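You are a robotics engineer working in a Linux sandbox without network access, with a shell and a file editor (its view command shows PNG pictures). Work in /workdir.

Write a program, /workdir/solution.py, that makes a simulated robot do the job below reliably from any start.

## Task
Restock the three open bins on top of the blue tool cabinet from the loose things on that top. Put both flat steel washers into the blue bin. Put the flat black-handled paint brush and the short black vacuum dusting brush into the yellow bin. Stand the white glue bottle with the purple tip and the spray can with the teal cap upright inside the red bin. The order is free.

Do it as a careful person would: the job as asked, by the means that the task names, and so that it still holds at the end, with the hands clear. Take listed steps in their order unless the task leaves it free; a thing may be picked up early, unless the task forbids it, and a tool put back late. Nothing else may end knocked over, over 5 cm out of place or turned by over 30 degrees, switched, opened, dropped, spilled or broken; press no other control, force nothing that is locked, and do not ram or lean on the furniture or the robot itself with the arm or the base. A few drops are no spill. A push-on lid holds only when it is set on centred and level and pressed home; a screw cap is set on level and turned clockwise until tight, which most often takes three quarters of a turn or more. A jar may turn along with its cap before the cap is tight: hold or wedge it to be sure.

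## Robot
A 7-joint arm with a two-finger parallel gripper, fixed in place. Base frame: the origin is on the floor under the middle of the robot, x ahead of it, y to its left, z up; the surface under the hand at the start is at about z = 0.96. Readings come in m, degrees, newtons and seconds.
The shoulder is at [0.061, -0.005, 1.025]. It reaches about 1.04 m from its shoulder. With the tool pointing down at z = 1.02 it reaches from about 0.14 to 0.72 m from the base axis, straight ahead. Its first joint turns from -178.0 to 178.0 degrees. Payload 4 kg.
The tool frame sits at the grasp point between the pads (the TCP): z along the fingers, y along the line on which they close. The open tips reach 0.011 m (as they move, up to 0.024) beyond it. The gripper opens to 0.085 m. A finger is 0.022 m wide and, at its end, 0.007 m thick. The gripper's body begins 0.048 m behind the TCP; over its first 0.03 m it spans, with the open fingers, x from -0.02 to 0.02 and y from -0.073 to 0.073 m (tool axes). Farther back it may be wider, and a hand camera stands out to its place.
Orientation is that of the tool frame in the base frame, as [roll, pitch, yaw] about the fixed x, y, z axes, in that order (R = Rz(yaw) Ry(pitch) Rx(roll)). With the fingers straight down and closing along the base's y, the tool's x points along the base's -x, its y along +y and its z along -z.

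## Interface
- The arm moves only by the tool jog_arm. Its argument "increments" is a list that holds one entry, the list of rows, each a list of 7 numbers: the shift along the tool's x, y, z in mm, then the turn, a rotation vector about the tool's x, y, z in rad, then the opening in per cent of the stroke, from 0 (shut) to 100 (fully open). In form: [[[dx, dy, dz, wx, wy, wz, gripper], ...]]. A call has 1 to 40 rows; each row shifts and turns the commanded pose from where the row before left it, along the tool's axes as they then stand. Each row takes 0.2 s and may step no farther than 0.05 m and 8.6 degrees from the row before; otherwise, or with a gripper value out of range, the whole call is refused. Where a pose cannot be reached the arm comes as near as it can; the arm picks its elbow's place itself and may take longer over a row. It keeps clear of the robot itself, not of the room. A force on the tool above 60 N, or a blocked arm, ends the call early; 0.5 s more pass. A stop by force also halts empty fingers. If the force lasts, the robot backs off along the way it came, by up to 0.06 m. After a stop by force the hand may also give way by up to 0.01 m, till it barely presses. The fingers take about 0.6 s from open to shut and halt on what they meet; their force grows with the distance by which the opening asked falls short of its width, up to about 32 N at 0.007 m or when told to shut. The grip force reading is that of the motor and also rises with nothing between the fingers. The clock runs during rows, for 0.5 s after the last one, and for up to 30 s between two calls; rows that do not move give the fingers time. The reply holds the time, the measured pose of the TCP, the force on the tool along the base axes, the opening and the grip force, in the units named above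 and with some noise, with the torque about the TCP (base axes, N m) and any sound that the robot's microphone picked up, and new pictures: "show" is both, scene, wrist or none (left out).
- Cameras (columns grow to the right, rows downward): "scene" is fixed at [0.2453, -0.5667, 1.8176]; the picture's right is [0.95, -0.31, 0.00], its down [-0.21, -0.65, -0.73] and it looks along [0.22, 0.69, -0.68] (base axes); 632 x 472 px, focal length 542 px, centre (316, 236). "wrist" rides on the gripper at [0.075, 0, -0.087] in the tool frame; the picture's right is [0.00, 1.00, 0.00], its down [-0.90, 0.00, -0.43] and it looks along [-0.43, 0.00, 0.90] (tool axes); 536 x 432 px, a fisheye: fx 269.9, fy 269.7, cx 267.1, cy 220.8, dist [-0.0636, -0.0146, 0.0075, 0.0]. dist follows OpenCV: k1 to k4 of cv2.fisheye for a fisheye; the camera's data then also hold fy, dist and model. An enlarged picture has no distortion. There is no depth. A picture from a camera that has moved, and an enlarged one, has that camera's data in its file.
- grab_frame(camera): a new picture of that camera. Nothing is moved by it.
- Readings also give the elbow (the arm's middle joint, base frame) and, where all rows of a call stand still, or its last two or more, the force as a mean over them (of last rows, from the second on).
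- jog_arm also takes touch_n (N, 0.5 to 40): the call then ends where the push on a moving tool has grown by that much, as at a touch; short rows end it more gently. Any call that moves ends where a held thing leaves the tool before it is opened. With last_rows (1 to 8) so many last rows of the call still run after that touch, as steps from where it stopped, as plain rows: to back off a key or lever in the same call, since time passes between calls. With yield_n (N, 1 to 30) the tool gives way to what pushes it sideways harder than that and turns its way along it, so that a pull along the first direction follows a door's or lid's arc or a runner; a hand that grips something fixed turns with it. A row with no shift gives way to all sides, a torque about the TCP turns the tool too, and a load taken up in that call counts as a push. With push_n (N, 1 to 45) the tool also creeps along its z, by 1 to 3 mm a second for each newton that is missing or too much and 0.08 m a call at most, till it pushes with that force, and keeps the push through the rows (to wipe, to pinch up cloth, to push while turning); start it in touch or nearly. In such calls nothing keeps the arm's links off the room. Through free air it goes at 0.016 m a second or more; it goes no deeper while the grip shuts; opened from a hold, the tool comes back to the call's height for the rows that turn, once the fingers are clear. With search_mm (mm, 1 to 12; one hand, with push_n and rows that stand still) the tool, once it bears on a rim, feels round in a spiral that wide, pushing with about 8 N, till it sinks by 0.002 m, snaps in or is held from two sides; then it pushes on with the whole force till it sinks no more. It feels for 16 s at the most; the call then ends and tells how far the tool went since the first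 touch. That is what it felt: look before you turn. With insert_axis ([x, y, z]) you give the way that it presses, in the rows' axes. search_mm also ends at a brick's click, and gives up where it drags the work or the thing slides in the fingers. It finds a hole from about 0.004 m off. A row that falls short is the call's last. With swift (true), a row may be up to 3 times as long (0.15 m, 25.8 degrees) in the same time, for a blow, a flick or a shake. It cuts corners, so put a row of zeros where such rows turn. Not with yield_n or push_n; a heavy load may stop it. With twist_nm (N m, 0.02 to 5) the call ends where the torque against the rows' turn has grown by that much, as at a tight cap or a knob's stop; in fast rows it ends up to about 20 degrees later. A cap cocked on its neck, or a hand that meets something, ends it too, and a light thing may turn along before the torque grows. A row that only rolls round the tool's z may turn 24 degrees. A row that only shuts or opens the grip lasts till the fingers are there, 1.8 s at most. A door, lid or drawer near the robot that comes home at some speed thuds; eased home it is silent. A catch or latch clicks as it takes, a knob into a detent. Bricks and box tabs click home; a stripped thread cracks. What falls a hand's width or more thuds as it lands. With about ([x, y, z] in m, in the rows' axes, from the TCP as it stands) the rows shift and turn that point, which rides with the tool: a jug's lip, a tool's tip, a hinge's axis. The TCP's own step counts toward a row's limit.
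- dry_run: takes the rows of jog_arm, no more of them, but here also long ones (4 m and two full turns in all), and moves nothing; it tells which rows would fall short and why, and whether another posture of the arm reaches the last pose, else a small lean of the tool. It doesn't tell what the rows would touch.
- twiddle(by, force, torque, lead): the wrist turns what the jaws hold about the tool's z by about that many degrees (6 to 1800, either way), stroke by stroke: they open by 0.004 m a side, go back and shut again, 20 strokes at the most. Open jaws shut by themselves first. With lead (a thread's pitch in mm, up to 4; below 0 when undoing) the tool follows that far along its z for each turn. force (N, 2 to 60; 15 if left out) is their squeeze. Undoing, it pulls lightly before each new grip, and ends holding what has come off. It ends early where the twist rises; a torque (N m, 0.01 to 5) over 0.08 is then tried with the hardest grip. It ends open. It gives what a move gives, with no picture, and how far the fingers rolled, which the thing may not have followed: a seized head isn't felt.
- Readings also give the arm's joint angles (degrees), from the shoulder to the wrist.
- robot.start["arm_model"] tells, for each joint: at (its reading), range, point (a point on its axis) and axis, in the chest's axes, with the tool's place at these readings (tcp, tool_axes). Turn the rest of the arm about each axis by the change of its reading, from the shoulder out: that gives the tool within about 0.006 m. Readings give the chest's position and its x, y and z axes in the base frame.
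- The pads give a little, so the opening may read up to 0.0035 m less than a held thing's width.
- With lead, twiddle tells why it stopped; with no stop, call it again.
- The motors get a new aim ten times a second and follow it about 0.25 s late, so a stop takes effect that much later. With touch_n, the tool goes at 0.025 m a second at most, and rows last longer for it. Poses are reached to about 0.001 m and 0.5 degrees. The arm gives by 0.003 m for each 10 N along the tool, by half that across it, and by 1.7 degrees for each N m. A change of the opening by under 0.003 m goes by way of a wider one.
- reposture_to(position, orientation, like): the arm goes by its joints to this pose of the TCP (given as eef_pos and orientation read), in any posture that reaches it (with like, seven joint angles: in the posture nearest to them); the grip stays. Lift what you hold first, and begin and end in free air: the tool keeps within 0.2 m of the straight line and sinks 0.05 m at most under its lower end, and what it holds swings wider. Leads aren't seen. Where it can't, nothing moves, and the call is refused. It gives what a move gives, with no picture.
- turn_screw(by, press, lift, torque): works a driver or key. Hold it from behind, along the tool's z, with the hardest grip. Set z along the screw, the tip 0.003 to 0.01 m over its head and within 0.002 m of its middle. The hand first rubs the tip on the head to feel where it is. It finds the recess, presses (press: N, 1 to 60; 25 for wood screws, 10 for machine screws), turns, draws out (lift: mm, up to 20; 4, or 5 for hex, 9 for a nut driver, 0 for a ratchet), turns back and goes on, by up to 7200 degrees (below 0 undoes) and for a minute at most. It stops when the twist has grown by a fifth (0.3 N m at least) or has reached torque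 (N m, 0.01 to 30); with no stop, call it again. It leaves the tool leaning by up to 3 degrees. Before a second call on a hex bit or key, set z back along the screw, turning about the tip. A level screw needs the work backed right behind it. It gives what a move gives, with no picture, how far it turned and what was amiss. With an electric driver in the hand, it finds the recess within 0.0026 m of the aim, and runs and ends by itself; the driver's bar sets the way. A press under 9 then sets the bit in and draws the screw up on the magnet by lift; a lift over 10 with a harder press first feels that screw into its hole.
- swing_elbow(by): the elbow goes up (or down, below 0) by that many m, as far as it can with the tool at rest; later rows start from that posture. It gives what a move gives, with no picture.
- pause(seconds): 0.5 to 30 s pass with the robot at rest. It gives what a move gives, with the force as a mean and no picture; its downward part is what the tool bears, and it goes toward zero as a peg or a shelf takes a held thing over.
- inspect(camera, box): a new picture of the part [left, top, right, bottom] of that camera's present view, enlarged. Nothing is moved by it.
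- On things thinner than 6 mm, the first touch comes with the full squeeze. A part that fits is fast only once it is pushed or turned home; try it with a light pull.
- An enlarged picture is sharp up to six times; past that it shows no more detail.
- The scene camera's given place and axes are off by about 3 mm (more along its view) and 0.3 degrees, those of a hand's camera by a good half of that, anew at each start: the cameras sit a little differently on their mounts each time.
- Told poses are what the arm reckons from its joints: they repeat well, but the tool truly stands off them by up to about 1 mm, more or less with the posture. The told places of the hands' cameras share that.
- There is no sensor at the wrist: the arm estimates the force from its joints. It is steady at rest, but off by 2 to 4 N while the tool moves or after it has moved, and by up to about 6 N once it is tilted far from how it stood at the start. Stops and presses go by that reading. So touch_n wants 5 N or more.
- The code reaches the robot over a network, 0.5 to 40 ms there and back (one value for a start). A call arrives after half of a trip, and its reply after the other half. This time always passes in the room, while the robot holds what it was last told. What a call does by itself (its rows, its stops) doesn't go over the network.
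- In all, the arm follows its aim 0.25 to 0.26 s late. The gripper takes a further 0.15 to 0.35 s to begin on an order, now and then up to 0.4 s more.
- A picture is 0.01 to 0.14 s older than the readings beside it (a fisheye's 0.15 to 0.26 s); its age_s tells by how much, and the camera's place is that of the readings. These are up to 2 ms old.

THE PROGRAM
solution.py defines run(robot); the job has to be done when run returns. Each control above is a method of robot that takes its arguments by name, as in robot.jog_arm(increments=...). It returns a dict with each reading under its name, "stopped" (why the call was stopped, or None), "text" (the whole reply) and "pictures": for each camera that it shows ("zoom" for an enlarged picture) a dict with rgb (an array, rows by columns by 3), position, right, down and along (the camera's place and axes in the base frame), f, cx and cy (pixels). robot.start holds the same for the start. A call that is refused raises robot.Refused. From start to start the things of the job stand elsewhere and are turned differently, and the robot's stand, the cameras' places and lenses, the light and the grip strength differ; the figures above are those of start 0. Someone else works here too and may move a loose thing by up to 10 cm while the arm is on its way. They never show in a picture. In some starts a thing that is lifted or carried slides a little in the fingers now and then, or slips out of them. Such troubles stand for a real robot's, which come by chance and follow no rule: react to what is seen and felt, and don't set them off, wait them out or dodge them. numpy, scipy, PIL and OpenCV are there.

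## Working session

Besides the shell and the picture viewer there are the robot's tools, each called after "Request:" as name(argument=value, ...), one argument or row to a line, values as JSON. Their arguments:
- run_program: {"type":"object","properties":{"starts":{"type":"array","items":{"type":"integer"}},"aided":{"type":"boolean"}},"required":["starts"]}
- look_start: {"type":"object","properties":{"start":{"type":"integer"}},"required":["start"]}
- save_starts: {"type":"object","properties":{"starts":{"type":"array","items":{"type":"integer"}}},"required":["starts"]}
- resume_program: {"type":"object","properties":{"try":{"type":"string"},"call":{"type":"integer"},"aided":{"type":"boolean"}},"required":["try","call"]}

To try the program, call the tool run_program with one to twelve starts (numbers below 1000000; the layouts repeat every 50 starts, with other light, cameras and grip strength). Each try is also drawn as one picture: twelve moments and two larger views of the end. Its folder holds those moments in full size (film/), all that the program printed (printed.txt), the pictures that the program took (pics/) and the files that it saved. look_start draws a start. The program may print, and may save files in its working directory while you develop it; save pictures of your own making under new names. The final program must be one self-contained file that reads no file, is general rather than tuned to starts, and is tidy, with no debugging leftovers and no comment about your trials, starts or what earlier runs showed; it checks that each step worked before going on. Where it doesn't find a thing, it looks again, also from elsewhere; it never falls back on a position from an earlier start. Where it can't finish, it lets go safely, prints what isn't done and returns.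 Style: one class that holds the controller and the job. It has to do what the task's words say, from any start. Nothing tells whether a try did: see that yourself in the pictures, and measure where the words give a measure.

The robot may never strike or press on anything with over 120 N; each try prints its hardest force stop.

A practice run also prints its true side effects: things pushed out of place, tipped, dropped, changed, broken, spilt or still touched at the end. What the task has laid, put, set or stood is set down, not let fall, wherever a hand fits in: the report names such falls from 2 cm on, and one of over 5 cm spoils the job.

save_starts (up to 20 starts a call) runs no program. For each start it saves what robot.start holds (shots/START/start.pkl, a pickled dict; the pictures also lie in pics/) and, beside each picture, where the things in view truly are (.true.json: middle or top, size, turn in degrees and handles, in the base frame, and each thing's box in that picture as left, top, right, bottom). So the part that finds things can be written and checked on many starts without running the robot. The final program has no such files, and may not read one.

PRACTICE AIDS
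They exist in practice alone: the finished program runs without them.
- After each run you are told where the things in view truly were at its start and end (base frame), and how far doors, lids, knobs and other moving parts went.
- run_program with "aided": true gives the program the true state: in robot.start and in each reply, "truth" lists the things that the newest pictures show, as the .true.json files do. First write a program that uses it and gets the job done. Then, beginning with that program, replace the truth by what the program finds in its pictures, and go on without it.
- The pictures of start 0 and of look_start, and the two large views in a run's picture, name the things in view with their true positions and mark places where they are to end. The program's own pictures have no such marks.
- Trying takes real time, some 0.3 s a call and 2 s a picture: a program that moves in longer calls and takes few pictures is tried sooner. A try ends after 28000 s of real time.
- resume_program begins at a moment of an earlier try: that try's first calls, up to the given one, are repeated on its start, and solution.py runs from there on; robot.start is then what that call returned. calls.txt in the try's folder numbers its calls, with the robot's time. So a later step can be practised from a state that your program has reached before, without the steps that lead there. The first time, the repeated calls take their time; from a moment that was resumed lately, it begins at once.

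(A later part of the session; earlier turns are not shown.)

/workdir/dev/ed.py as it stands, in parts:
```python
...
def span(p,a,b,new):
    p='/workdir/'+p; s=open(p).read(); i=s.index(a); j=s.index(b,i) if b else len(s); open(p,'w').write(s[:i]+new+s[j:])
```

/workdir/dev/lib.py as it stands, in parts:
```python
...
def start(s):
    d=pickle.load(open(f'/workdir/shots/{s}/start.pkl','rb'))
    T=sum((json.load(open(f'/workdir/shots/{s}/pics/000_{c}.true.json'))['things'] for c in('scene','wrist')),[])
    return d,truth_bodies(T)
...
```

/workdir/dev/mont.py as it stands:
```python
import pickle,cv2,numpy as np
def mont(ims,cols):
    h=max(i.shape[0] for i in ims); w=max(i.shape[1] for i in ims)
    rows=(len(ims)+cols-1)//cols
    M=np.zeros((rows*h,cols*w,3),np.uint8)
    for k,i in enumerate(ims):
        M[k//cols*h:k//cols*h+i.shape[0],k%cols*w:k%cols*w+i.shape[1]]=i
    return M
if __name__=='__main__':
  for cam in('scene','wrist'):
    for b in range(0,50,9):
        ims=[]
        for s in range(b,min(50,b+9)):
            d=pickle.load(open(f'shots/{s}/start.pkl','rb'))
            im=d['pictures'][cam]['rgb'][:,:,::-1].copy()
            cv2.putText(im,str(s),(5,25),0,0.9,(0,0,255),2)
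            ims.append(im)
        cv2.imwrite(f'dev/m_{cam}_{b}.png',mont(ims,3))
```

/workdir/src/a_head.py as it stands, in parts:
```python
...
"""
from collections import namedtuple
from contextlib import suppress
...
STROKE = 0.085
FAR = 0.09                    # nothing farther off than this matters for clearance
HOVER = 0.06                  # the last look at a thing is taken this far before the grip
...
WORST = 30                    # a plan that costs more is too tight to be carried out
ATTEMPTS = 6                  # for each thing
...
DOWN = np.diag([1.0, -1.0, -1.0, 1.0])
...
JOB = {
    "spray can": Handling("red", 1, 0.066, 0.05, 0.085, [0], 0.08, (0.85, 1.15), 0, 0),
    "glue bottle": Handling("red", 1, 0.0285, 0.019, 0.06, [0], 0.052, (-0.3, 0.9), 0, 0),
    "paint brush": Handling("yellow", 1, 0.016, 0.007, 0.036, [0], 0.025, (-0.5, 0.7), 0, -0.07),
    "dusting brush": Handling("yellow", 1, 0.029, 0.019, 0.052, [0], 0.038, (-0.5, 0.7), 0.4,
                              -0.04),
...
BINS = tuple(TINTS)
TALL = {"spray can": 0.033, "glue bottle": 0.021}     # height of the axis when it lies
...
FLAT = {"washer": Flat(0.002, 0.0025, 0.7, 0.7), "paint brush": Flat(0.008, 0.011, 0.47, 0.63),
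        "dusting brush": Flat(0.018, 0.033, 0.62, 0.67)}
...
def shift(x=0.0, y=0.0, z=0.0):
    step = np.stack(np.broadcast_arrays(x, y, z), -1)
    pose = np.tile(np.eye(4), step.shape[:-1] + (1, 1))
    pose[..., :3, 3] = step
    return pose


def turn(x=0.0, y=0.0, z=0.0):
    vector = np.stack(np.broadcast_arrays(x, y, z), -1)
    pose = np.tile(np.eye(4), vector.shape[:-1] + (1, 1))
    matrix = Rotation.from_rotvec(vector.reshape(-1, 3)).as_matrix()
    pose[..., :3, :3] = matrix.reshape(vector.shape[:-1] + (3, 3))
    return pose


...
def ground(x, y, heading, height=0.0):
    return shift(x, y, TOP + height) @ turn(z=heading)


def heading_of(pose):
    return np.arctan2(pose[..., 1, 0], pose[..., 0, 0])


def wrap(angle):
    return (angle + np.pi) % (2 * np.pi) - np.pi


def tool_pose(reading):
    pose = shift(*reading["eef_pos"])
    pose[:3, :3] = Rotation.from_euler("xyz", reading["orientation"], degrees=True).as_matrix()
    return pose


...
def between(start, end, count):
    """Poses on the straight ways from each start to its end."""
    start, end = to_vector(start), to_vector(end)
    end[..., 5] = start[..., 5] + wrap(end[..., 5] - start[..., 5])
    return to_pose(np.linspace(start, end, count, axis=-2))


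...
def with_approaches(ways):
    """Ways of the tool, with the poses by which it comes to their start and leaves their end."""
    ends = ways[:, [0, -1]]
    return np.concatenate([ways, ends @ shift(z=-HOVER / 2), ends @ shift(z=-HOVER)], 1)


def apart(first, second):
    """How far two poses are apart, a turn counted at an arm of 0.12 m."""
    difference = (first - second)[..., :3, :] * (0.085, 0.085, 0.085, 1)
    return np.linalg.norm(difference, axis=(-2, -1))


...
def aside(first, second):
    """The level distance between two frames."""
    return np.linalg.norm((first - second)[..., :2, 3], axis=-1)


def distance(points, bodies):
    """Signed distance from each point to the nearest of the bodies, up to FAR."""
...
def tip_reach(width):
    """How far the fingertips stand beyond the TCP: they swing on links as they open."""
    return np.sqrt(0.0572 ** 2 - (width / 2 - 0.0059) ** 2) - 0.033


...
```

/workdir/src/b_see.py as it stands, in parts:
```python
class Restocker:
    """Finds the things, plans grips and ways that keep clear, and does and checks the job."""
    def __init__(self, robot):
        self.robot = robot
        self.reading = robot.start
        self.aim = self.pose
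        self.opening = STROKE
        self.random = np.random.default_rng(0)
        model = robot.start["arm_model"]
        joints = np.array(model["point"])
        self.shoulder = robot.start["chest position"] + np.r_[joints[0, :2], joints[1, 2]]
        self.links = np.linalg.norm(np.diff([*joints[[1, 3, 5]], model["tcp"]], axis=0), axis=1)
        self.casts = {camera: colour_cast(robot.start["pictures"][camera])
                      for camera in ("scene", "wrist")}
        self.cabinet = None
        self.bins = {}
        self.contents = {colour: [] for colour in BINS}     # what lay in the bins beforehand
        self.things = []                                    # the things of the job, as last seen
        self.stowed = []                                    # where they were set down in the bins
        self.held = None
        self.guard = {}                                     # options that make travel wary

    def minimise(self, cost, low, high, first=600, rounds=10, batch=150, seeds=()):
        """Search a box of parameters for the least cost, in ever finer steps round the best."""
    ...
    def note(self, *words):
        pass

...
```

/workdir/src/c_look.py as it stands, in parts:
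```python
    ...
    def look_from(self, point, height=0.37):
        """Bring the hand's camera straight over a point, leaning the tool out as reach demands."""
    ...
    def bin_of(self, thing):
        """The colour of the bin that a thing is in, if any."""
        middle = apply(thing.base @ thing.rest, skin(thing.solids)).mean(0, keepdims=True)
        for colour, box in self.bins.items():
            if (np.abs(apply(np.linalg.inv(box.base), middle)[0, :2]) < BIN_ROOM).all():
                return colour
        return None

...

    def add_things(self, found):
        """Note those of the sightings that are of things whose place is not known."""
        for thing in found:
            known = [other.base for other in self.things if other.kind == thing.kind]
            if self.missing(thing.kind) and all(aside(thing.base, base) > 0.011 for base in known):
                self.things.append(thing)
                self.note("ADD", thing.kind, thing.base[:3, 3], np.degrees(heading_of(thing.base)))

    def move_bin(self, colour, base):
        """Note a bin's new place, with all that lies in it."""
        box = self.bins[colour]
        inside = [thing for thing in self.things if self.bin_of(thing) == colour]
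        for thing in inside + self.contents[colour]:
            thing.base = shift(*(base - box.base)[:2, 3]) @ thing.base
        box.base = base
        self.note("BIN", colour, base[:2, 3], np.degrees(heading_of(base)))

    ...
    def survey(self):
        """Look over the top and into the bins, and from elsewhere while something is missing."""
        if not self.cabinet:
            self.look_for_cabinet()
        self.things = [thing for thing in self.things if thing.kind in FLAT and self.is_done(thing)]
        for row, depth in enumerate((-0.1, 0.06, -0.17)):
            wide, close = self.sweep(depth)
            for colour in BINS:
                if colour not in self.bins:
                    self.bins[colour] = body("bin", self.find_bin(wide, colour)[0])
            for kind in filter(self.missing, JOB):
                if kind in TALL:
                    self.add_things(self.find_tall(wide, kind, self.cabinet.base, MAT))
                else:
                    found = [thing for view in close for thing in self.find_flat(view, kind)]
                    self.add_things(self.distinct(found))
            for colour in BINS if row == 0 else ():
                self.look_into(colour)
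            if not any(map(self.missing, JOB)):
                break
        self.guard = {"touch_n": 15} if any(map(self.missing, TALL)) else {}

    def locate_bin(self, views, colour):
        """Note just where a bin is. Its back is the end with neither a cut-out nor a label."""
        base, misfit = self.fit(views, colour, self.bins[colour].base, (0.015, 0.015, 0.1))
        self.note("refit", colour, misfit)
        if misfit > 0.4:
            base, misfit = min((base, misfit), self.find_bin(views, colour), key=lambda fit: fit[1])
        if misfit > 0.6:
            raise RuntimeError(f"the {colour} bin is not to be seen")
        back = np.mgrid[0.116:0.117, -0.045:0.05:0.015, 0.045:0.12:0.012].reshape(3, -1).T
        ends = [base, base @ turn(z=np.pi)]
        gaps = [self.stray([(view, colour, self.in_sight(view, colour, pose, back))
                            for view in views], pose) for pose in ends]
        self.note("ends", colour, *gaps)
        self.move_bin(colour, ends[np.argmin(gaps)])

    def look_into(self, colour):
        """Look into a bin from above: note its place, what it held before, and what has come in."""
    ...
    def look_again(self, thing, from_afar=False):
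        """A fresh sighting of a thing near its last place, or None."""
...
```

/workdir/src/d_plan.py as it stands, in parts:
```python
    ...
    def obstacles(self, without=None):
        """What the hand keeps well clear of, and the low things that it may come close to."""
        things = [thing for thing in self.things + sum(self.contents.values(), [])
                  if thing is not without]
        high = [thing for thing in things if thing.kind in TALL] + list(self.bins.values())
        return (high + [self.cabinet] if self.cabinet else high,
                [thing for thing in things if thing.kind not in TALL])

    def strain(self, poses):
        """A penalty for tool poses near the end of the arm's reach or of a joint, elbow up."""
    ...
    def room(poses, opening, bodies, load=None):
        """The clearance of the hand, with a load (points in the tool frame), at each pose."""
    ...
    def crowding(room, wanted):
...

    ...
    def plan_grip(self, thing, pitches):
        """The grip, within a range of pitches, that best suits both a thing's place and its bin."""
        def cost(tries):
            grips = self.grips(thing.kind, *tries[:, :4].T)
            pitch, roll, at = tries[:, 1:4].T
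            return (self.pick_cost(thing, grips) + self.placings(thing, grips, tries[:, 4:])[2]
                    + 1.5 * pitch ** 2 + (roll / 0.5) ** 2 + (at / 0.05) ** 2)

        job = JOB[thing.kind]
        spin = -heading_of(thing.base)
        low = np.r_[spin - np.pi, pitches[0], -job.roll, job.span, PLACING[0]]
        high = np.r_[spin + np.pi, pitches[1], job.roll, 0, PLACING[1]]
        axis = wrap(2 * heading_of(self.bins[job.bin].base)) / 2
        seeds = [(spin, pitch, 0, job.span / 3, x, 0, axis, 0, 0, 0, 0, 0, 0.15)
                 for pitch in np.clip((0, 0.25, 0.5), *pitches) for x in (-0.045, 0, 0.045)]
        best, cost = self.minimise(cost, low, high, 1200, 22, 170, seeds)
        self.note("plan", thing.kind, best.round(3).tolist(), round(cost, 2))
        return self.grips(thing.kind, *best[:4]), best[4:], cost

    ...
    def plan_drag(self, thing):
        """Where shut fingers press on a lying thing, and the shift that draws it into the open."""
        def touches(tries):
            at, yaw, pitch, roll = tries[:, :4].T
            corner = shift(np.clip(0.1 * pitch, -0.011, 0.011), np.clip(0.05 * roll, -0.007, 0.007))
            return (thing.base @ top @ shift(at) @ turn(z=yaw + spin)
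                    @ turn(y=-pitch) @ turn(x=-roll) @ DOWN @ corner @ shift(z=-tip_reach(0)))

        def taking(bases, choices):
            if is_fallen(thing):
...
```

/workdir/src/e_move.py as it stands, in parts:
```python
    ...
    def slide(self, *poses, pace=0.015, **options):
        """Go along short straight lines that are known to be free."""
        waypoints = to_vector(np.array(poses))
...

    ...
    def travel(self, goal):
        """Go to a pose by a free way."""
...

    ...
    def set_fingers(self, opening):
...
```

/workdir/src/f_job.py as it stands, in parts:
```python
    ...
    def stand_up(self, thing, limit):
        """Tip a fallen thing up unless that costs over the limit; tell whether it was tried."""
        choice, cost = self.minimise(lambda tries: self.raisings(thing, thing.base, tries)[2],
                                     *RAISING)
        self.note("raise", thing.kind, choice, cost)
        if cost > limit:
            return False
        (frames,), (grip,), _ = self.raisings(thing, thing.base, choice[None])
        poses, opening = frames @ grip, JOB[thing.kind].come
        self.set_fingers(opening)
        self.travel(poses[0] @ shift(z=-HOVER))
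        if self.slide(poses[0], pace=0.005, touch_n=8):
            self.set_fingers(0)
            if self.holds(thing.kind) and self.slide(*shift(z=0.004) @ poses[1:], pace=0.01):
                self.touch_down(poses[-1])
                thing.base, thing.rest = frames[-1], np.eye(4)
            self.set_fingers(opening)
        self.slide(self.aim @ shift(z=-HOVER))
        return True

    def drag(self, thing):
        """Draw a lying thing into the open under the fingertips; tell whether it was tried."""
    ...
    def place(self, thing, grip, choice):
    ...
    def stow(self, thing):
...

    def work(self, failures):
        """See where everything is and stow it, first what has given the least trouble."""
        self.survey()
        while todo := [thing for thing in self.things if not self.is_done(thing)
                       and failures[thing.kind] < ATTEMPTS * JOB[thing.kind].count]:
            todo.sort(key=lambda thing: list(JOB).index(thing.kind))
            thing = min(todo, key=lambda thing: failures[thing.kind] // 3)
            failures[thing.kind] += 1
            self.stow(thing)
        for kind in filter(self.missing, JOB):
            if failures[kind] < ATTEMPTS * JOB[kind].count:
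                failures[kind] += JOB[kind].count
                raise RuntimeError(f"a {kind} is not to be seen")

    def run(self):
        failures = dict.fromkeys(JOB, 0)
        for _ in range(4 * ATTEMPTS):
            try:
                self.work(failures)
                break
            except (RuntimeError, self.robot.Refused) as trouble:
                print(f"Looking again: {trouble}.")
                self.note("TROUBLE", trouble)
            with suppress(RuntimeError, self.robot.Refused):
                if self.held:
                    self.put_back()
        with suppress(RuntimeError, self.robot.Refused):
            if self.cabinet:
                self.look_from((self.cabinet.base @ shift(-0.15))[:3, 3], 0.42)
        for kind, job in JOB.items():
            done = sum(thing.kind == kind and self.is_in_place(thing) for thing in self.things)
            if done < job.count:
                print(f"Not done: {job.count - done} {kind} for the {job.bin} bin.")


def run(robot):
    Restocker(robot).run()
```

```bash
cd /workdir; awk '/^#186 /,/^#217 /' runs/052_start198/notes.txt | grep -v -E "round|grab" | cut -c1-215; python3 - <<'EOF'
import pickle,sys; sys.path.insert(0,'dev')
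from mont import *
st,L=pickle.load(open('runs/052_start198/log.pkl','rb'))
for i in list(range(192,201))+list(range(208,216)):
    n,k,r=L[i-1]
    if n=='jog_arm': print(i,[(t['centre'],t['tilt']) for t in r.get('truth') or [] if t['name']=='washer' and t['centre'][1]<-0.1], list(r['pictures']))
ims=[cv2.resize(L[i-1][2]['pictures'][c]['rgb'][...,::-1],(536,432)) for i in (197,198,199) for c in L[i-1][2]['pictures']]
if ims: cv2.imwrite('dev/v.png',mont(ims,3))
EOF
```

```text
#188 inspect {'camera': 'wrist', 'box': [156, 102, 364, 310]}
    [68] refit blue 0.257
    [68] ends blue 0.001 0.172
    [68] BIN blue [0.714, -0.007] -175.756
    [68] flat washer blue [0.99]
    [68] ADD washer [0.75, -0.014, 0.964] -175.756
    [68] way [0.0, 0.0, 0.0, 0.0, 0.0, 0.0, 0.0, 0.0, 0.0, 0.0, 0.0, 0.0] 0.0 0.25
#189 jog_arm 9  t 310.4 [0.493, -0.1884, 1.2194] [-179.8, -25.2, -23.5] F [0.0, -1.2, -0.8] w 0.0851 0.0 q [-23, 4, 1, 76, 0, 75, 1]  
#192 inspect {'camera': 'wrist', 'box': [169, 121, 364, 316]}
    [68] flat washer None [0.99, 0.17]
    [70] plan washer [-0.351, 0.0, 0.0, 0.0, 0.033, 0.008, -0.542, 0.037, -0.087, 0.001, -0.035, 0.005, 0.32] 9.89
    [74] drag washer [0.0, 0.338, 0.487, -0.021, -0.035, 0.002, -2.547, 0.0] 0.296
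#193 jog_arm 3  t 317.8 [0.4932, -0.1883, 1.2194] [-179.8, -25.2, -23.5] F [-0.2, -1.9, -0.3] w 0.0 19.6 q [-23, 4, 1, 76, 0, 75, 1]  
    [74] way [0.0, 0.0, 0.0, 0.0, 0.0, 0.0, 0.0, 0.0, 0.0, 0.0, 0.0, 0.0] 0.0 0.22
#194 jog_arm 10  t 320.3 [0.4931, -0.211, 1.0421] [-179.0, -27.7, 19.2] F [-1.7, -1.2, -1.6] w 0.0 19.3 q [-41, 15, 1, 97, -29, 59, 75]  
#195 jog_arm 14 {'touch_n': 8} t 323.6 [0.5187, -0.2007, 0.9942] [-179.0, -27.7, 19.2] F [-2.2, -2.0, -1.2] w 0.0 19.3 q [-38, 19, 0, 100, -31, 50, 76]  
#196 jog_arm 9 {'touch_n': 6} t 325.9 [0.519, -0.2015, 0.9868] [-179.0, -27.7, 19.2] F [-3.1, -1.4, 0.0] w 0.0 14.1 q [-39, 20, -1, 101, -32, 49, 76] stopped in row 9: the force on the tool changed by as much as was
#197 jog_arm 12  t 328.8 [0.4837, -0.1993, 0.9863] [-179.0, -27.6, 19.2] F [-2.6, -1.4, -0.5] w 0.0 13.9 q [-42, 16, -1, 106, -33, 49, 80]  
#198 jog_arm 6  t 330.5 [0.4581, -0.2096, 1.0391] [-179.0, -27.7, 19.2] F [-2.3, -1.2, -2.0] w 0.0 14.5 q [-44, 11, 1, 102, -30, 59, 79]  
    [74] way [0.0, 0.0, 0.0, 0.0, 0.0, 0.0, 0.0, 0.0, 0.0, 0.0, 0.0, 0.0] 0.0 0.23
#199 jog_arm 10  t 333.1 [0.4577, -0.186, 1.2197] [-179.9, -25.4, -25.0] F [0.0, -1.9, -1.9] w 0.0 14.2 q [-28, 0, -3, 80, 0, 74, 1]  
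#200 jog_arm 3  t 335.0 [0.4576, -0.186, 1.2197] [-179.9, -25.3, -25.0] F [0.0, -1.3, -2.0] w 0.0851 0.0 q [-28, 0, -3, 80, 0, 74, 1]  ['heard: thud']
#203 inspect {'camera': 'wrist', 'box': [168, 121, 363, 315]}
    [74] flat washer None [0.99, 0.22]
    [74] way [0.0, 0.0, 0.0, 0.0, 0.0, 0.0, 0.0, 0.0, 0.0, 0.0, 0.0, 0.0] 0.0 0.04
#204 jog_arm 3  t 336.4 [0.4908, -0.1753, 1.219] [179.8, -25.2, -22.2] F [-0.5, -1.4, -2.1] w 0.0851 0.1 q [-26, 3, -4, 77, 1, 75, 0]  
#207 inspect {'camera': 'wrist', 'box': [168, 120, 363, 316]}
    [74] flat washer None [0.99, 0.18]
    [77] plan washer [-0.448, 0.0, 0.0, 0.0, 0.002, -0.035, 1.355, 0.112, 0.099, 0.002, -0.039, -0.011, 0.126] 12.7
    [82] drag washer [0.0, -0.03, 0.477, 0.013, -0.031, 0.004, -2.541, 0.0] 0.259
#208 jog_arm 3  t 346.4 [0.4907, -0.1754, 1.2191] [179.8, -25.2, -22.2] F [-0.3, -1.9, -1.6] w 0.0 17.9 q [-26, 3, -4, 77, 1, 75, 0]  
    [82] way [0.0, 0.0, 0.0, 0.0, 0.0, 0.0, 0.0, 0.0, 0.0, 0.0, 0.0, 0.0] 0.0 0.19
#209 jog_arm 7  t 348.3 [0.4894, -0.1869, 1.0419] [179.3, -27.7, -1.9] F [-1.2, -2.0, -1.2] w 0.0 17.3 q [-34, 7, -2, 107, -19, 43, 41]  
#210 jog_arm 14 {'touch_n': 8} t 351.6 [0.5175, -0.1879, 0.9942] [179.3, -27.7, -1.9] F [-0.1, -2.7, -1.0] w 0.0 18.1 q [-32, 13, -3, 109, -20, 34, 42]  
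#211 jog_arm 9 {'touch_n': 6} t 353.8 [0.5179, -0.1887, 0.9878] [179.2, -27.9, -1.9] F [-1.5, -1.5, -0.5] w 0.0 18.1 q [-33, 14, -3, 110, -21, 33, 43] stopped in row 8: the force on the tool changed by as much as wa
#212 jog_arm 11  t 356.5 [0.4872, -0.1856, 0.9863] [179.2, -27.9, -1.9] F [-0.8, -1.3, -1.0] w 0.0 14.1 q [-36, 10, -4, 114, -23, 32, 47]  
#213 jog_arm 6  t 358.3 [0.4593, -0.1835, 1.0397] [179.2, -27.9, -1.9] F [-0.2, -2.2, -1.8] w 0.0 14.1 q [-37, 3, -2, 112, -21, 43, 45]  
    [82] way [0.0, 0.0, 0.0, 0.0, 0.0, 0.0, 0.0, 0.0, 0.0, 0.0, 0.0, 0.0] 0.0 0.19
#214 jog_arm 7  t 360.2 [0.4588, -0.1722, 1.219] [179.9, -25.4, -23.2] F [-0.4, -1.9, -1.3] w 0.0 18.3 q [-30, -1, -6, 81, 0, 74, 1]  
#215 jog_arm 3  t 362.1 [0.4588, -0.1723, 1.2188] [179.9, -25.4, -23.2] F [0.0, -1.5, -1.4] w 0.0851 0.0 q [-30, -1, -6, 81, 0, 74, 1]  
193 [([0.519, -0.202, 0.961], 0)] []
194 [([0.519, -0.202, 0.961], 0)] []
195 [([0.519, -0.202, 0.961], 0)] []
196 [([0.519, -0.201, 0.961], 0)] []
197 [([0.485, -0.199, 0.961], 0)] []
198 [([0.459, -0.209, 1.014], 0)] []
199 [([0.458, -0.186, 1.195], 3)] []
200 [([0.516, -0.189, 0.961], 180)] []
208 [([0.516, -0.189, 0.961], 180)] []
209 [([0.516, -0.189, 0.961], 180)] []
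210 [([0.516, -0.189, 0.961], 180)] []
211 [([0.516, -0.189, 0.961], 180)] []
212 [([0.489, -0.186, 0.961], 180)] []
213 [([0.461, -0.184, 1.014], 180)] []
214 [([0.475, -0.183, 0.961], 0)] []
215 [([0.475, -0.183, 0.961], 0)] []
```

```bash
cd /workdir; cat > dev/nudge.py <<'EOF'
import sys,glob,pickle,numpy as np
for d in sorted(sum((glob.glob(f'/workdir/runs/{a}') for a in sys.argv[1:]),[])):
    st,L=pickle.load(open(d+'/log.pkl','rb')); B=[]; out=[]
    for i,(n,k,r) in enumerate(L,1):
        if n=='jog_arm': last=f"{len(k['increments'][0])}r t{k.get('touch_n')} z{r['eef_pos'][2]:.3f} w{r['gripper_width']*1000:.0f}"
        for t in r.get('truth') or []:
            if t['name']=='parts bin' and 'centre' in t:
                c=np.r_[t['centre'][:2],t['yaw']/1000]; m=[b for b in B if np.linalg.norm((b-c)[:2])<0.09]
                if not m: B.append(c)
                elif abs(m[0]-c).max()>0.0009: out.append(f"#{i} y{c[1]:.2f} {(1000*(c-m[0])).round().astype(int).tolist()} {last}"); m[0][:]=c
    if out: print(d.split('/')[-1],'; '.join(out[:6]))
EOF
python3 dev/nudge.py '052_*' '049_*'; cat dev/tail_drag.py; grep -n "touches\|set_fingers(0)\|room(way, 0" src/*.py
```

```text
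049_start2004 #173 y0.03 [1, 0, 0] 3r tNone z0.989 w30
052_start2005 #207 y0.03 [1, 0, 0] 3r tNone z0.990 w30
052_start2007 #49 y-0.15 [56, 4, 5] 19r tNone z1.234 w0
052_start208 #233 y0.03 [-1, 0, 0] 3r tNone z0.991 w30
052_start210 #168 y0.03 [-2, 0, 0] 3r tNone z0.989 w30
class Dev(Logged):
    def T(s,k):
        return min([b for b in truth_bodies(s.robot.truth) if b.kind==k],key=lambda b:np.linalg.norm(b.base[:2,3]-s.pose[:2,3]))
    def run(s):
        s.travel(ground(0.48, 0, 0, 0.34) @ turn(y=-0.44) @ DOWN, STROKE); s.glance('scene')
        s.travel(ground(0.445,0.074, 0, 0.25) @ DOWN, 0.0)
        for k,h,ats in (('washer',0.0025,(0,)),('paint brush',0.011,(0.02,-0.06))):
          for at in ats:
            for pitch,roll in ((0,0),(0.3,0),(0,0.25)):
              line=f'{k} at {at} p{pitch} r{roll}: '
              for d in ((-0.03,0),(0.03,0))+(((0,0.02),(0,-0.02)) if at>=0 else ()):
                b=s.T(k); p=apply(b.base,np.array([[at,0,0]]))[0]
                R=turn(y=-pitch)@turn(x=-roll)@DOWN; C=apply(R,tip_corners(0)); low=C[C[:,2]<C[:,2].min()+1e-4].mean(0)
                goal=shift(*(p-low+(0,0,h)))@R
                s.slide(shift(z=0.02)@goal,shift(z=0.004)@goal)
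                s.slide(shift(z=-0.006)@goal,pace=0.001,touch_n=6); s.slide(shift(z=-0.001)@s.aim); f=s.reading['force'][2]
                s.slide(shift(*d)@s.aim,pace=0.004); s.slide(shift(z=0.025)@s.aim)
                a=s.T(k); line+=f"{(1000*(a.base[:2,3]-b.base[:2,3])).round()} {np.degrees(wrap(heading_of(a.base)-heading_of(b.base))):.0f} F{f} "
              print(line)
        for pitch,roll in ((0,0),(0.3,0),(0,0.25),(0.3,0.25)):
              line=f'push p{pitch} r{roll}: '
              for d in np.array(((-1,0,0),(1,0,0),(0,-1,0),(0,1,0))):
                s.slide(ground(0.445,0.074,0,0.05)@DOWN); b=s.T('washer'); p=b.base[:3,3]
                R=turn(y=-pitch)@turn(x=-roll)@DOWN; C=apply(R,tip_corners(0)); low=C[C[:,2]<C[:,2].min()+1e-4].mean(0)
                lead=((C[C[:,2]<C[:,2].min()+1e-4]-low)@d).max()
                goal=shift(*(p-low-d*(0.018+lead)))@R
                s.slide(shift(z=0.02)@goal,shift(z=0.004)@goal)
                s.slide(shift(z=-0.006)@goal,pace=0.001,touch_n=6); s.slide(shift(z=-0.0005)@s.aim)
                s.slide(shift(*d*0.026)@s.aim,pace=0.004); s.slide(shift(z=0.025)@s.aim)
                a=s.T('washer'); line+=f"{(1000*(a.base[:2,3]-b.base[:2,3])).round()} "
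              print(line)
src/d_plan.py:146:        def touches(tries):
src/d_plan.py:162:            way = with_approaches(moves @ touches(tries)[:, None])
src/d_plan.py:164:            return (self.crowding(self.room(way, 0, high).min(1) - 0.005, 0.01)
src/d_plan.py:182:        return touches(best[None])[0], shift(*best[4:6]), cost
src/f_job.py:56:            self.set_fingers(0)
src/f_job.py:69:        self.set_fingers(0)
```

```bash
cd /workdir; python3 - <<'EOF'
import sys; sys.path.insert(0,'dev'); from ed import *
sub('src/a_head.py','''FAR = 0.09 ''','''AJAR = 0.003                  # the fingers press on a thing this far apart, so as not to nip it
FAR = 0.09 ''')
sub('src/d_plan.py','self.room(way, 0, high).min(1) - 0.005','self.room(way, AJAR, high).min(1) - 0.004')
sub('src/d_plan.py','np.clip(0.05 * roll, -0.007, 0.007)','np.clip(0.05 * roll, -0.008, 0.008)')
sub('src/d_plan.py','shift(z=-tip_reach(0)))','shift(z=-tip_reach(AJAR)))')
sub('src/d_plan.py','Where shut fingers press on a lying thing, and the shift that draws it into the open.','Where the fingers press on a lying thing, and the shift that draws it into the open.')
sub('src/f_job.py','''        self.set_fingers(0)
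        self.travel(touch''','''        self.set_fingers(AJAR)
        self.travel(touch''')
sub('src/a_head.py','''        self.contents = {''','''        self.homes = {}                                     # where the bins stood at first
        self.contents = {''') if 'self.contents = {' in open('src/a_head.py').read() else print('elsewhere')
sub('src/c_look.py','''        self.move_bin(colour, ends[np.argmin(gaps)])
''','''        self.move_bin(colour, ends[np.argmin(gaps)])
        self.homes.setdefault(colour, base)
''')
sub('src/f_job.py','''    def work(self, failures):''','''    def straighten(self, colour):
        """Draw a bin that was knocked aside back by the top of a wall; tell if it was tried."""
        def ways(tries):
            at, side, pitch = tries.T
            grips = (shift(at, np.copysign(0.073, side), 0.109) @ turn(y=-pitch) @ DOWN
                     @ shift(z=-tip_reach(0)))
            return between(now @ grips, home @ grips, 5)

        def cost(tries):
            way = with_approaches(ways(tries))
            return (self.crowding(self.room(way, opening, others).min(1), 0.012)
                    + self.strain(way).max(1) + tries ** 2 @ (50, 0, 1))

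        box, opening = self.bins[colour], 0.025
        now, home = (ground(*base[:2, 3], wrap(2 * heading_of(base)) / 2)
                     for base in (box.base, self.homes[colour]))
        if apart(now, home) < 0.03:
            return False
        others = [thing for thing in self.obstacles()[0] if thing is not box]
        best, lowest = self.minimise(cost, (-0.07, -1, 0), (0.07, 1, 0.6))
        if lowest > WORST:
            return False
        way = ways(best[None])[0]
        self.note("straighten", colour, best, lowest)
        self.set_fingers(opening)
        self.travel(way[0] @ shift(z=-HOVER))
        if self.slide(way[0], pace=0.005, touch_n=8):
            self.set_fingers(0)
            self.slide(way[-1], pace=0.004, touch_n=15)
            self.set_fingers(opening)
            self.move_bin(colour, self.aim @ np.linalg.inv(way[0]) @ box.base)
        self.slide(self.aim @ shift(z=-HOVER))
        self.look_into(colour)
        return True

    def work(self, failures):''')
sub('src/f_job.py','''            self.stow(thing)
        for kind in filter''','''            self.stow(thing)
        for colour in BINS * 2:
            self.straighten(colour)
        for kind in filter''')
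s=open('src/f_job.py').read()
i=s.index('    def straighten'); j=s.index('    def work')
t=s[i:j].replace('return False','return').replace('        return True\n','').replace('back by the top of a wall; tell if it was tried.','back to its place, by the top of a side wall.')
open('src/f_job.py','w').write(s[:i]+t+s[j:])
span('src/c_look.py','''        inside = [thing for thing in self.things if self.bin_of(thing) == colour]''','''        box.base = base''','''        swing = turn(z=wrap(2 * (heading_of(base) - heading_of(box.base))) / 2)
        move = shift(*base[:2, 3]) @ swing @ shift(*-box.base[:2, 3])
        inside = [thing for thing in self.things + self.stowed if self.bin_of(thing) == colour]
        for thing in inside + self.contents[colour]:
            thing.base = move @ thing.base
''')
EOF
grep -n "stowed" src/*.py
```

```text
elsewhere
src/b_see.py:20:        self.stowed = []                                    # where they were set down in the bins
src/c_look.py:39:                   for other in self.stowed)
src/c_look.py:61:        inside = [thing for thing in self.things + self.stowed if self.bin_of(thing) == colour]
src/f_job.py:30:                    self.stowed.append(thing)
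src/f_job.py:140:            self.stowed.append(body(thing.kind, self.pose @ self.held.base))
src/f_job.py:157:        self.stowed.append(arrived[0])
```

```bash
cd /workdir; python3 - <<'EOF'
import sys; sys.path.insert(0,'dev'); from ed import *
sub('src/b_see.py','''        self.contents = {''','''        self.homes = {}                                     # where the bins stood at first
        self.contents = {''')
sub('src/c_look.py','''        for thing in inside + self.contents[colour]:
            thing.base = move @ thing.base
''','''        for thing, before in [(thing, thing.base) for thing in inside + self.contents[colour]]:
            thing.base = move @ before
''')
sub('src/a_head.py','''def tool_pose(reading):''','''def facing_out(base):
    """A bin's frame, turned end for end if need be so that its x points away from the robot."""
    return ground(*base[:2, 3], wrap(2 * heading_of(base)) / 2)


def tool_pose(reading):''')
span('src/c_look.py','''        swing = turn(z=wrap(2''','''        inside = [''','''        move = facing_out(base) @ np.linalg.inv(facing_out(box.base))
''')
sub('src/c_look.py','self.homes.setdefault(colour, base)','self.homes.setdefault(colour, facing_out(base))')
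sub('src/d_plan.py','axis = wrap(2 * heading_of(self.bins[job.bin].base)) / 2','axis = heading_of(facing_out(self.bins[job.bin].base))')
span('src/f_job.py','''        now, home = (ground(''','''        others = [thing for thing in self.obstacles()''','''        now, home = facing_out(box.base), self.homes[colour]
''')
sub('src/f_job.py','''        if lowest > WORST:
            return
''','''        if lowest > WORST:
            raise RuntimeError(f"the hand has no room to draw the {colour} bin back")
''')
sub('src/f_job.py','''        self.slide(self.aim @ shift(z=-HOVER))
        self.look_into(colour)
''','''        self.slide(self.aim @ shift(z=-HOVER))
''')
sub('src/f_job.py','''        for colour in BINS * 2:
            self.straighten(colour)
''','''        for colour in self.knocked_aside():
            if failures[colour] < ATTEMPTS / 2:
                failures[colour] += 1
                self.straighten(colour)
                raise RuntimeError(f"the {colour} bin had to be drawn back to its place")
''')
sub('src/f_job.py','dict.fromkeys(JOB, 0)','Counter()')
sub('src/a_head.py','import namedtuple','import Counter, namedtuple')
sub('src/f_job.py','''for the {job.bin} bin.")
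''','''for the {job.bin} bin.")
        for colour in self.knocked_aside():
            print(f"Not done: the {colour} bin is not back in its place.")
''')
sub('src/c_look.py','''    def add_things(self''','''    def knocked_aside(self):
        return [colour for colour, home in self.homes.items()
                if apart(facing_out(self.bins[colour].base), home) > 0.035]

    def add_things(self''')
EOF
cat > dev/tail_shove.py <<'EOF'


class Dev(Logged):
    def run(s):
        s.survey()
        rng=np.random.default_rng(int(s.robot.start['pictures']['scene']['rgb'].sum()))
        # washer drags
        out=[]
        th=max([t for t in s.things if t.kind=='washer'],key=lambda t:distance(t.base[None,:3,3]+(0,0,0.01),s.obstacles()[0])[0])
        for k in TALL: s.stow([t for t in s.things if t.kind==k][0])
        real=s.plan_drag
        for i in range(8):
            pitch,roll=[(0.48,0),(0.25,0),(0.5,0.3),(0.7,0)][i//2]
            corner=shift(np.clip(0.1*pitch,-0.011,0.011),np.clip(0.05*roll,-0.008,0.008))
            touch=ground(*th.base[:2,3],0.2,0.0025)@turn(y=-pitch)@turn(x=-roll)@DOWN@corner@shift(z=-tip_reach(AJAR)); mv=shift(0.025*(-1)**(i+1))
            s.plan_drag=lambda t:(touch,mv,0)
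            s.drag(th); z=max(t['centre'][2] for t in s.robot.truth if t['name']=='washer')
            s.look_from(th.base[:3,3]); seen=s.look_again(th,True); out.append(f"{1000*aside(seen.base,th.base):.0f}{'^' if z>0.97 else ''}"); th.base=seen.base
        s.plan_drag=real; print('drag errors',*out)
        home=s.homes['red']; far=home[0,3]-s.cabinet.base[0,3]>0.05
        s.homes['red']=shift(-0.06 if far else 0.05,0)@home@turn(z=rng.uniform(-0.08,0.08)); s.straighten('red'); s.homes['red']=home; s.move_bin('red',home)
        print([(t['centre'],t['yaw']) for t in s.robot.truth if t['name']=='parts bin' and 'centre' in t and t['centre'][1]<-0.1])
        real2=s.is_done; s.is_done=lambda t: t.kind in FLAT or real2(t)
        Restocker.run(s)
EOF
dev/build.sh log shove
```

```text
(no output)
```

Request:
run_program(
  starts=[198,2000,2001,2011],
  aided=true,
)

```text
start 198: the program ran to its end; ended at 355 s after 252 calls; force stops 0; side effects: none; picture: runs/053_start198/film.png
truly, at the start (base frame, m): washer middle [0.446, 0.066, 0.961], turned -101.0 degrees; parts bin middle [0.713, -0.009, 1.022], turned 94.0 degrees; washer middle [0.519, -0.202, 0.961], turned -40.0 degrees; black-handled paint brush middle [0.534, 0.081, 0.966], turned 175.0 degrees; parts bin middle [0.707, 0.2, 1.022], turned -90.0 degrees; black dusting brush attachment middle [0.508, 0.202, 0.979], turned -87.0 degrees; glue bottle middle [0.507, -0.068, 1.047], turned 105.0 degrees; parts bin top [0.671, -0.211, 0.964], turned 85.0 degrees; contact cleaner can middle [0.452, -0.3, 1.041], turned 60.0 degrees; lid middle [0.452, -0.3, 1.113], turned 60.0 degrees; parts bin middle [0.671, -0.211, 1.022], turned 85.0 degrees
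truly, at the end (base frame, m): washer middle [0.45, -0.005, 0.961], turned -113.0 degrees; parts bin middle [0.713, -0.009, 1.022], turned 94.0 degrees; washer middle [0.485, -0.201, 0.961], turned -48.0 degrees; black-handled paint brush middle [0.534, 0.081, 0.966], turned 175.0 degrees; parts bin middle [0.707, 0.2, 1.022], turned -90.0 degrees; black dusting brush attachment middle [0.508, 0.202, 0.979], turned -87.0 degrees; glue bottle middle [0.622, -0.19, 1.051], turned 55.0 degrees; parts bin top [0.67, -0.208, 0.964], turned 84.0 degrees; contact cleaner can middle [0.719, -0.209, 1.045], turned 60.0 degrees; lid middle [0.719, -0.209, 1.117], turned 60.0 degrees; parts bin middle [0.67, -0.208, 1.022], turned 84.0 degrees; toothbrush middle [0.705, 0.158, 0.972], turned 0.0 degrees; top tool cabinet drawer middle [0.508, -0.02, 0.841], slid to 0.0 (shut 0.0, open 0.375)
truly, parts that move: top tool cabinet drawer slides from 0 (shut) to 375 (open) mm: 0 at the start, 0 to 0 on the way, 0 at the end
drag errors 3 6 3 4 3 66 1 2
[([0.611, -0.21, 1.022], 87.0)]
Looking again: the red bin had to be drawn back to its place.
Not done: 1 paint brush for the yellow bin.
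Not done: 1 dusting brush for the yellow bin.
Not done: 2 washer for the blue bin.

start 2000: the program ran to its end; ended at 363 s after 252 calls; force stops 0; side effects: none; picture: runs/053_start2000/film.png
truly, at the start (base frame, m): washer middle [0.362, -0.086, 0.961], turned -111.0 degrees; parts bin middle [0.657, 0.03, 1.022], turned -90.0 degrees; washer middle [0.409, 0.181, 0.961], turned -120.0 degrees; black-handled paint brush middle [0.531, 0.15, 0.966], turned -90.0 degrees; parts bin middle [0.657, 0.25, 1.022], turned -90.0 degrees; black dusting brush attachment middle [0.458, 0.252, 0.979], turned -87.0 degrees; glue bottle middle [0.452, 0.069, 1.047], turned -167.0 degrees; parts bin top [0.602, -0.152, 0.964], turned -96.0 degrees; contact cleaner can middle [0.419, -0.082, 1.041], turned 170.0 degrees; lid middle [0.419, -0.082, 1.113], turned 170.0 degrees; parts bin middle [0.602, -0.152, 1.022], turned -96.0 degrees
truly, at the end (base frame, m): washer middle [0.362, -0.086, 0.961], turned -111.0 degrees; parts bin middle [0.657, 0.03, 1.022], turned -90.0 degrees; washer middle [0.407, 0.174, 0.961], turned -122.0 degrees; black-handled paint brush middle [0.531, 0.15, 0.966], turned -90.0 degrees; parts bin middle [0.657, 0.25, 1.022], turned -90.0 degrees; black dusting brush attachment middle [0.458, 0.252, 0.979], turned -87.0 degrees; glue bottle middle [0.555, -0.134, 1.051], turned -160.0 degrees; parts bin top [0.604, -0.154, 0.964], turned -96.0 degrees; contact cleaner can middle [0.653, -0.165, 1.045], turned 118.0 degrees; lid middle [0.653, -0.165, 1.117], turned 118.0 degrees; parts bin middle [0.604, -0.154, 1.022], turned -96.0 degrees; toothbrush middle [0.655, 0.208, 0.972], turned 0.0 degrees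; top tool cabinet drawer middle [0.458, 0.03, 0.841], slid to 0.0 (shut 0.0, open 0.375)
truly, parts that move: top tool cabinet drawer slides from 0 (shut) to 375 (open) mm: 0 at the start, 0 to 0 on the way, 0 at the end; second tool cabinet drawer slides from 0 (shut) to 375 (open) mm: 0 at the start, 0 to 0 on the way, 0 at the end
drag errors 2 4 3 3 6 5 1 2
[([0.652, -0.154, 1.022], -94.0)]
Looking again: the red bin had to be drawn back to its place.
Not done: 1 paint brush for the yellow bin.
Not done: 1 dusting brush for the yellow bin.
Not done: 2 washer for the blue bin.

start 2001: the program ran to its end; ended at 350 s after 247 calls; force stops 0; side effects: none; picture: runs/053_start2001/film.png
truly, at the start (base frame, m): washer middle [0.566, 0.051, 0.961], turned 118.0 degrees; parts bin middle [0.757, 0.03, 1.022], turned -90.0 degrees; washer middle [0.485, 0.165, 0.961], turned -14.0 degrees; black-handled paint brush middle [0.631, 0.15, 0.966], turned -90.0 degrees; parts bin middle [0.757, 0.25, 1.022], turned -90.0 degrees; black dusting brush attachment middle [0.558, 0.252, 0.979], turned -87.0 degrees; glue bottle middle [0.478, -0.154, 1.047], turned -37.0 degrees; parts bin top [0.757, -0.19, 0.964], turned -90.0 degrees; contact cleaner can middle [0.543, -0.252, 1.041], turned -59.0 degrees; lid middle [0.543, -0.252, 1.113], turned -59.0 degrees
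truly, at the end (base frame, m): washer middle [0.561, 0.044, 0.961], turned 119.0 degrees; parts bin middle [0.757, 0.03, 1.022], turned -90.0 degrees; washer middle [0.485, 0.165, 0.961], turned -14.0 degrees; black-handled paint brush middle [0.631, 0.15, 0.966], turned -90.0 degrees; parts bin middle [0.757, 0.25, 1.022], turned -90.0 degrees; black dusting brush attachment middle [0.558, 0.252, 0.979], turned -87.0 degrees; glue bottle middle [0.699, -0.169, 1.051], turned -29.0 degrees; contact cleaner can middle [0.799, -0.192, 1.045], turned -106.0 degrees; lid middle [0.799, -0.192, 1.117], turned -106.0 degrees; toothbrush middle [0.755, 0.208, 0.972], turned 0.0 degrees; top tool cabinet drawer middle [0.558, 0.03, 0.841], slid to 0.0 (shut 0.0, open 0.375); parts bin middle [0.751, -0.188, 1.022], turned -91.0 degrees
truly, parts that move: top tool cabinet drawer slides from 0 (shut) to 375 (open) mm: 0 at the start, 0 to 0 on the way, 0 at the end; second tool cabinet drawer slides from 0 (shut) to 375 (open) mm: 0 at the start, 0 to 0 on the way, 0 at the end; third tool cabinet drawer slides from 0 (shut) to 375 (open) mm: 0 at the start, 0 to 0 on the way, 0 at the end
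drag errors 4 17 3 7 10 3 11 8
[([0.701, -0.189, 1.022], -91.0)]
Looking again: the red bin had to be drawn back to its place.
Not done: 1 paint brush for the yellow bin.
Not done: 1 dusting brush for the yellow bin.
Not done: 2 washer for the blue bin.

start 2011: the program ran to its end; ended at 61 s after 45 calls; force stops 0; side effects: contact cleaner is still touched; contact cleaner/cap is still touched; picture: runs/053_start2011/film.png
truly, at the start (base frame, m): washer middle [0.547, 0.251, 0.961], turned 37.0 degrees; parts bin middle [0.707, 0.08, 1.022], turned -90.0 degrees; washer middle [0.468, 0.15, 0.961], turned 21.0 degrees; black-handled paint brush middle [0.581, 0.2, 0.966], turned -90.0 degrees; parts bin middle [0.707, 0.3, 1.022], turned -90.0 degrees; black dusting brush attachment middle [0.508, 0.302, 0.979], turned -87.0 degrees; glue bottle middle [0.429, 0.049, 1.047], turned 35.0 degrees; contact cleaner can middle [0.432, -0.218, 1.041], turned 112.0 degrees; lid middle [0.432, -0.218, 1.113], turned 112.0 degrees; parts bin middle [0.657, -0.158, 1.022], turned 85.0 degrees
truly, at the end (base frame, m): washer middle [0.547, 0.251, 0.961], turned 37.0 degrees; parts bin middle [0.707, 0.08, 1.022], turned -90.0 degrees; washer middle [0.468, 0.15, 0.961], turned 21.0 degrees; black-handled paint brush middle [0.581, 0.2, 0.966], turned -90.0 degrees; parts bin middle [0.707, 0.3, 1.022], turned -90.0 degrees; black dusting brush attachment middle [0.508, 0.302, 0.979], turned -87.0 degrees; glue bottle middle [0.429, 0.049, 1.047], turned 35.0 degrees; parts bin top [0.657, -0.158, 0.964], turned 85.0 degrees; contact cleaner can middle [0.432, -0.216, 1.045], turned 116.0 degrees; lid middle [0.432, -0.217,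 1.118], turned 116.0 degrees; parts bin middle [0.657, -0.158, 1.022], turned 85.0 degrees; top tool cabinet drawer middle [0.508, 0.08, 0.841], slid to 0.0 (shut 0.0, open 0.375)
truly, parts that move: top tool cabinet drawer slides from 0 (shut) to 375 (open) mm: 0 at the start, 0 to 0 on the way, 0 at the end
Traceback (most recent call last):
  File "solution.py", line 1520, in run
    try: Dev(spy).run()
         ~~~~~~~~~~~~^^
  File "solution.py", line 1534, in run
    for k in TALL: s.stow([t for t in s.things if t.kind==k][0])
                   ~~~~~~^^^^^^^^^^^^^^^^^^^^^^^^^^^^^^^^^^^^^^^
  File "solution.py", line 1389, in stow
    self.place(thing, grip, choice)
    ~~~~~~~~~~^^^^^^^^^^^^^^^^^^^^^
  File "solution.py", line 1371, in place
    if not self.carry(descent[np.cumprod(roomy[1:]).sum()]):
           ~~~~~~~~~~^^^^^^^^^^^^^^^^^^^^^^^^^^^^^^^^^^^^^^
  File "solution.py", line 1352, in carry
    raise RuntimeError(f"the {self.held.kind} slid in the fingers")
RuntimeError: the spray can slid in the fingers
```

```bash
cd /workdir; cat dev/final.sh; wc -l src/*; grep -n "origin" src/*.py
```

```text
#!/bin/bash
cd /workdir
cat src/[a-y]_*.py | python3 -c "
import sys,re
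s=sys.stdin.read()
s=s.replace('    def note(self, *words):\n        pass\n\n','')
s=re.sub(r'^ *self\.note\(.*\n','',s,flags=re.M)
open('solution.py','w').write(s)
import ast; ast.parse(s); assert 'note(' not in s
"
  415 src/a_head.py
  307 src/b_see.py
  172 src/c_look.py
  251 src/d_plan.py
   93 src/e_move.py
  247 src/f_job.py
 1485 total
src/f_job.py:93:        self.held.origin = shift(z=LIFT) @ goal
src/f_job.py:108:        start[2] = max(start[2], self.held.origin[2, 3])
src/f_job.py:113:                self.held.origin = self.aim
src/f_job.py:166:            self.travel(shift(z=LIFT) @ self.held.origin)
```

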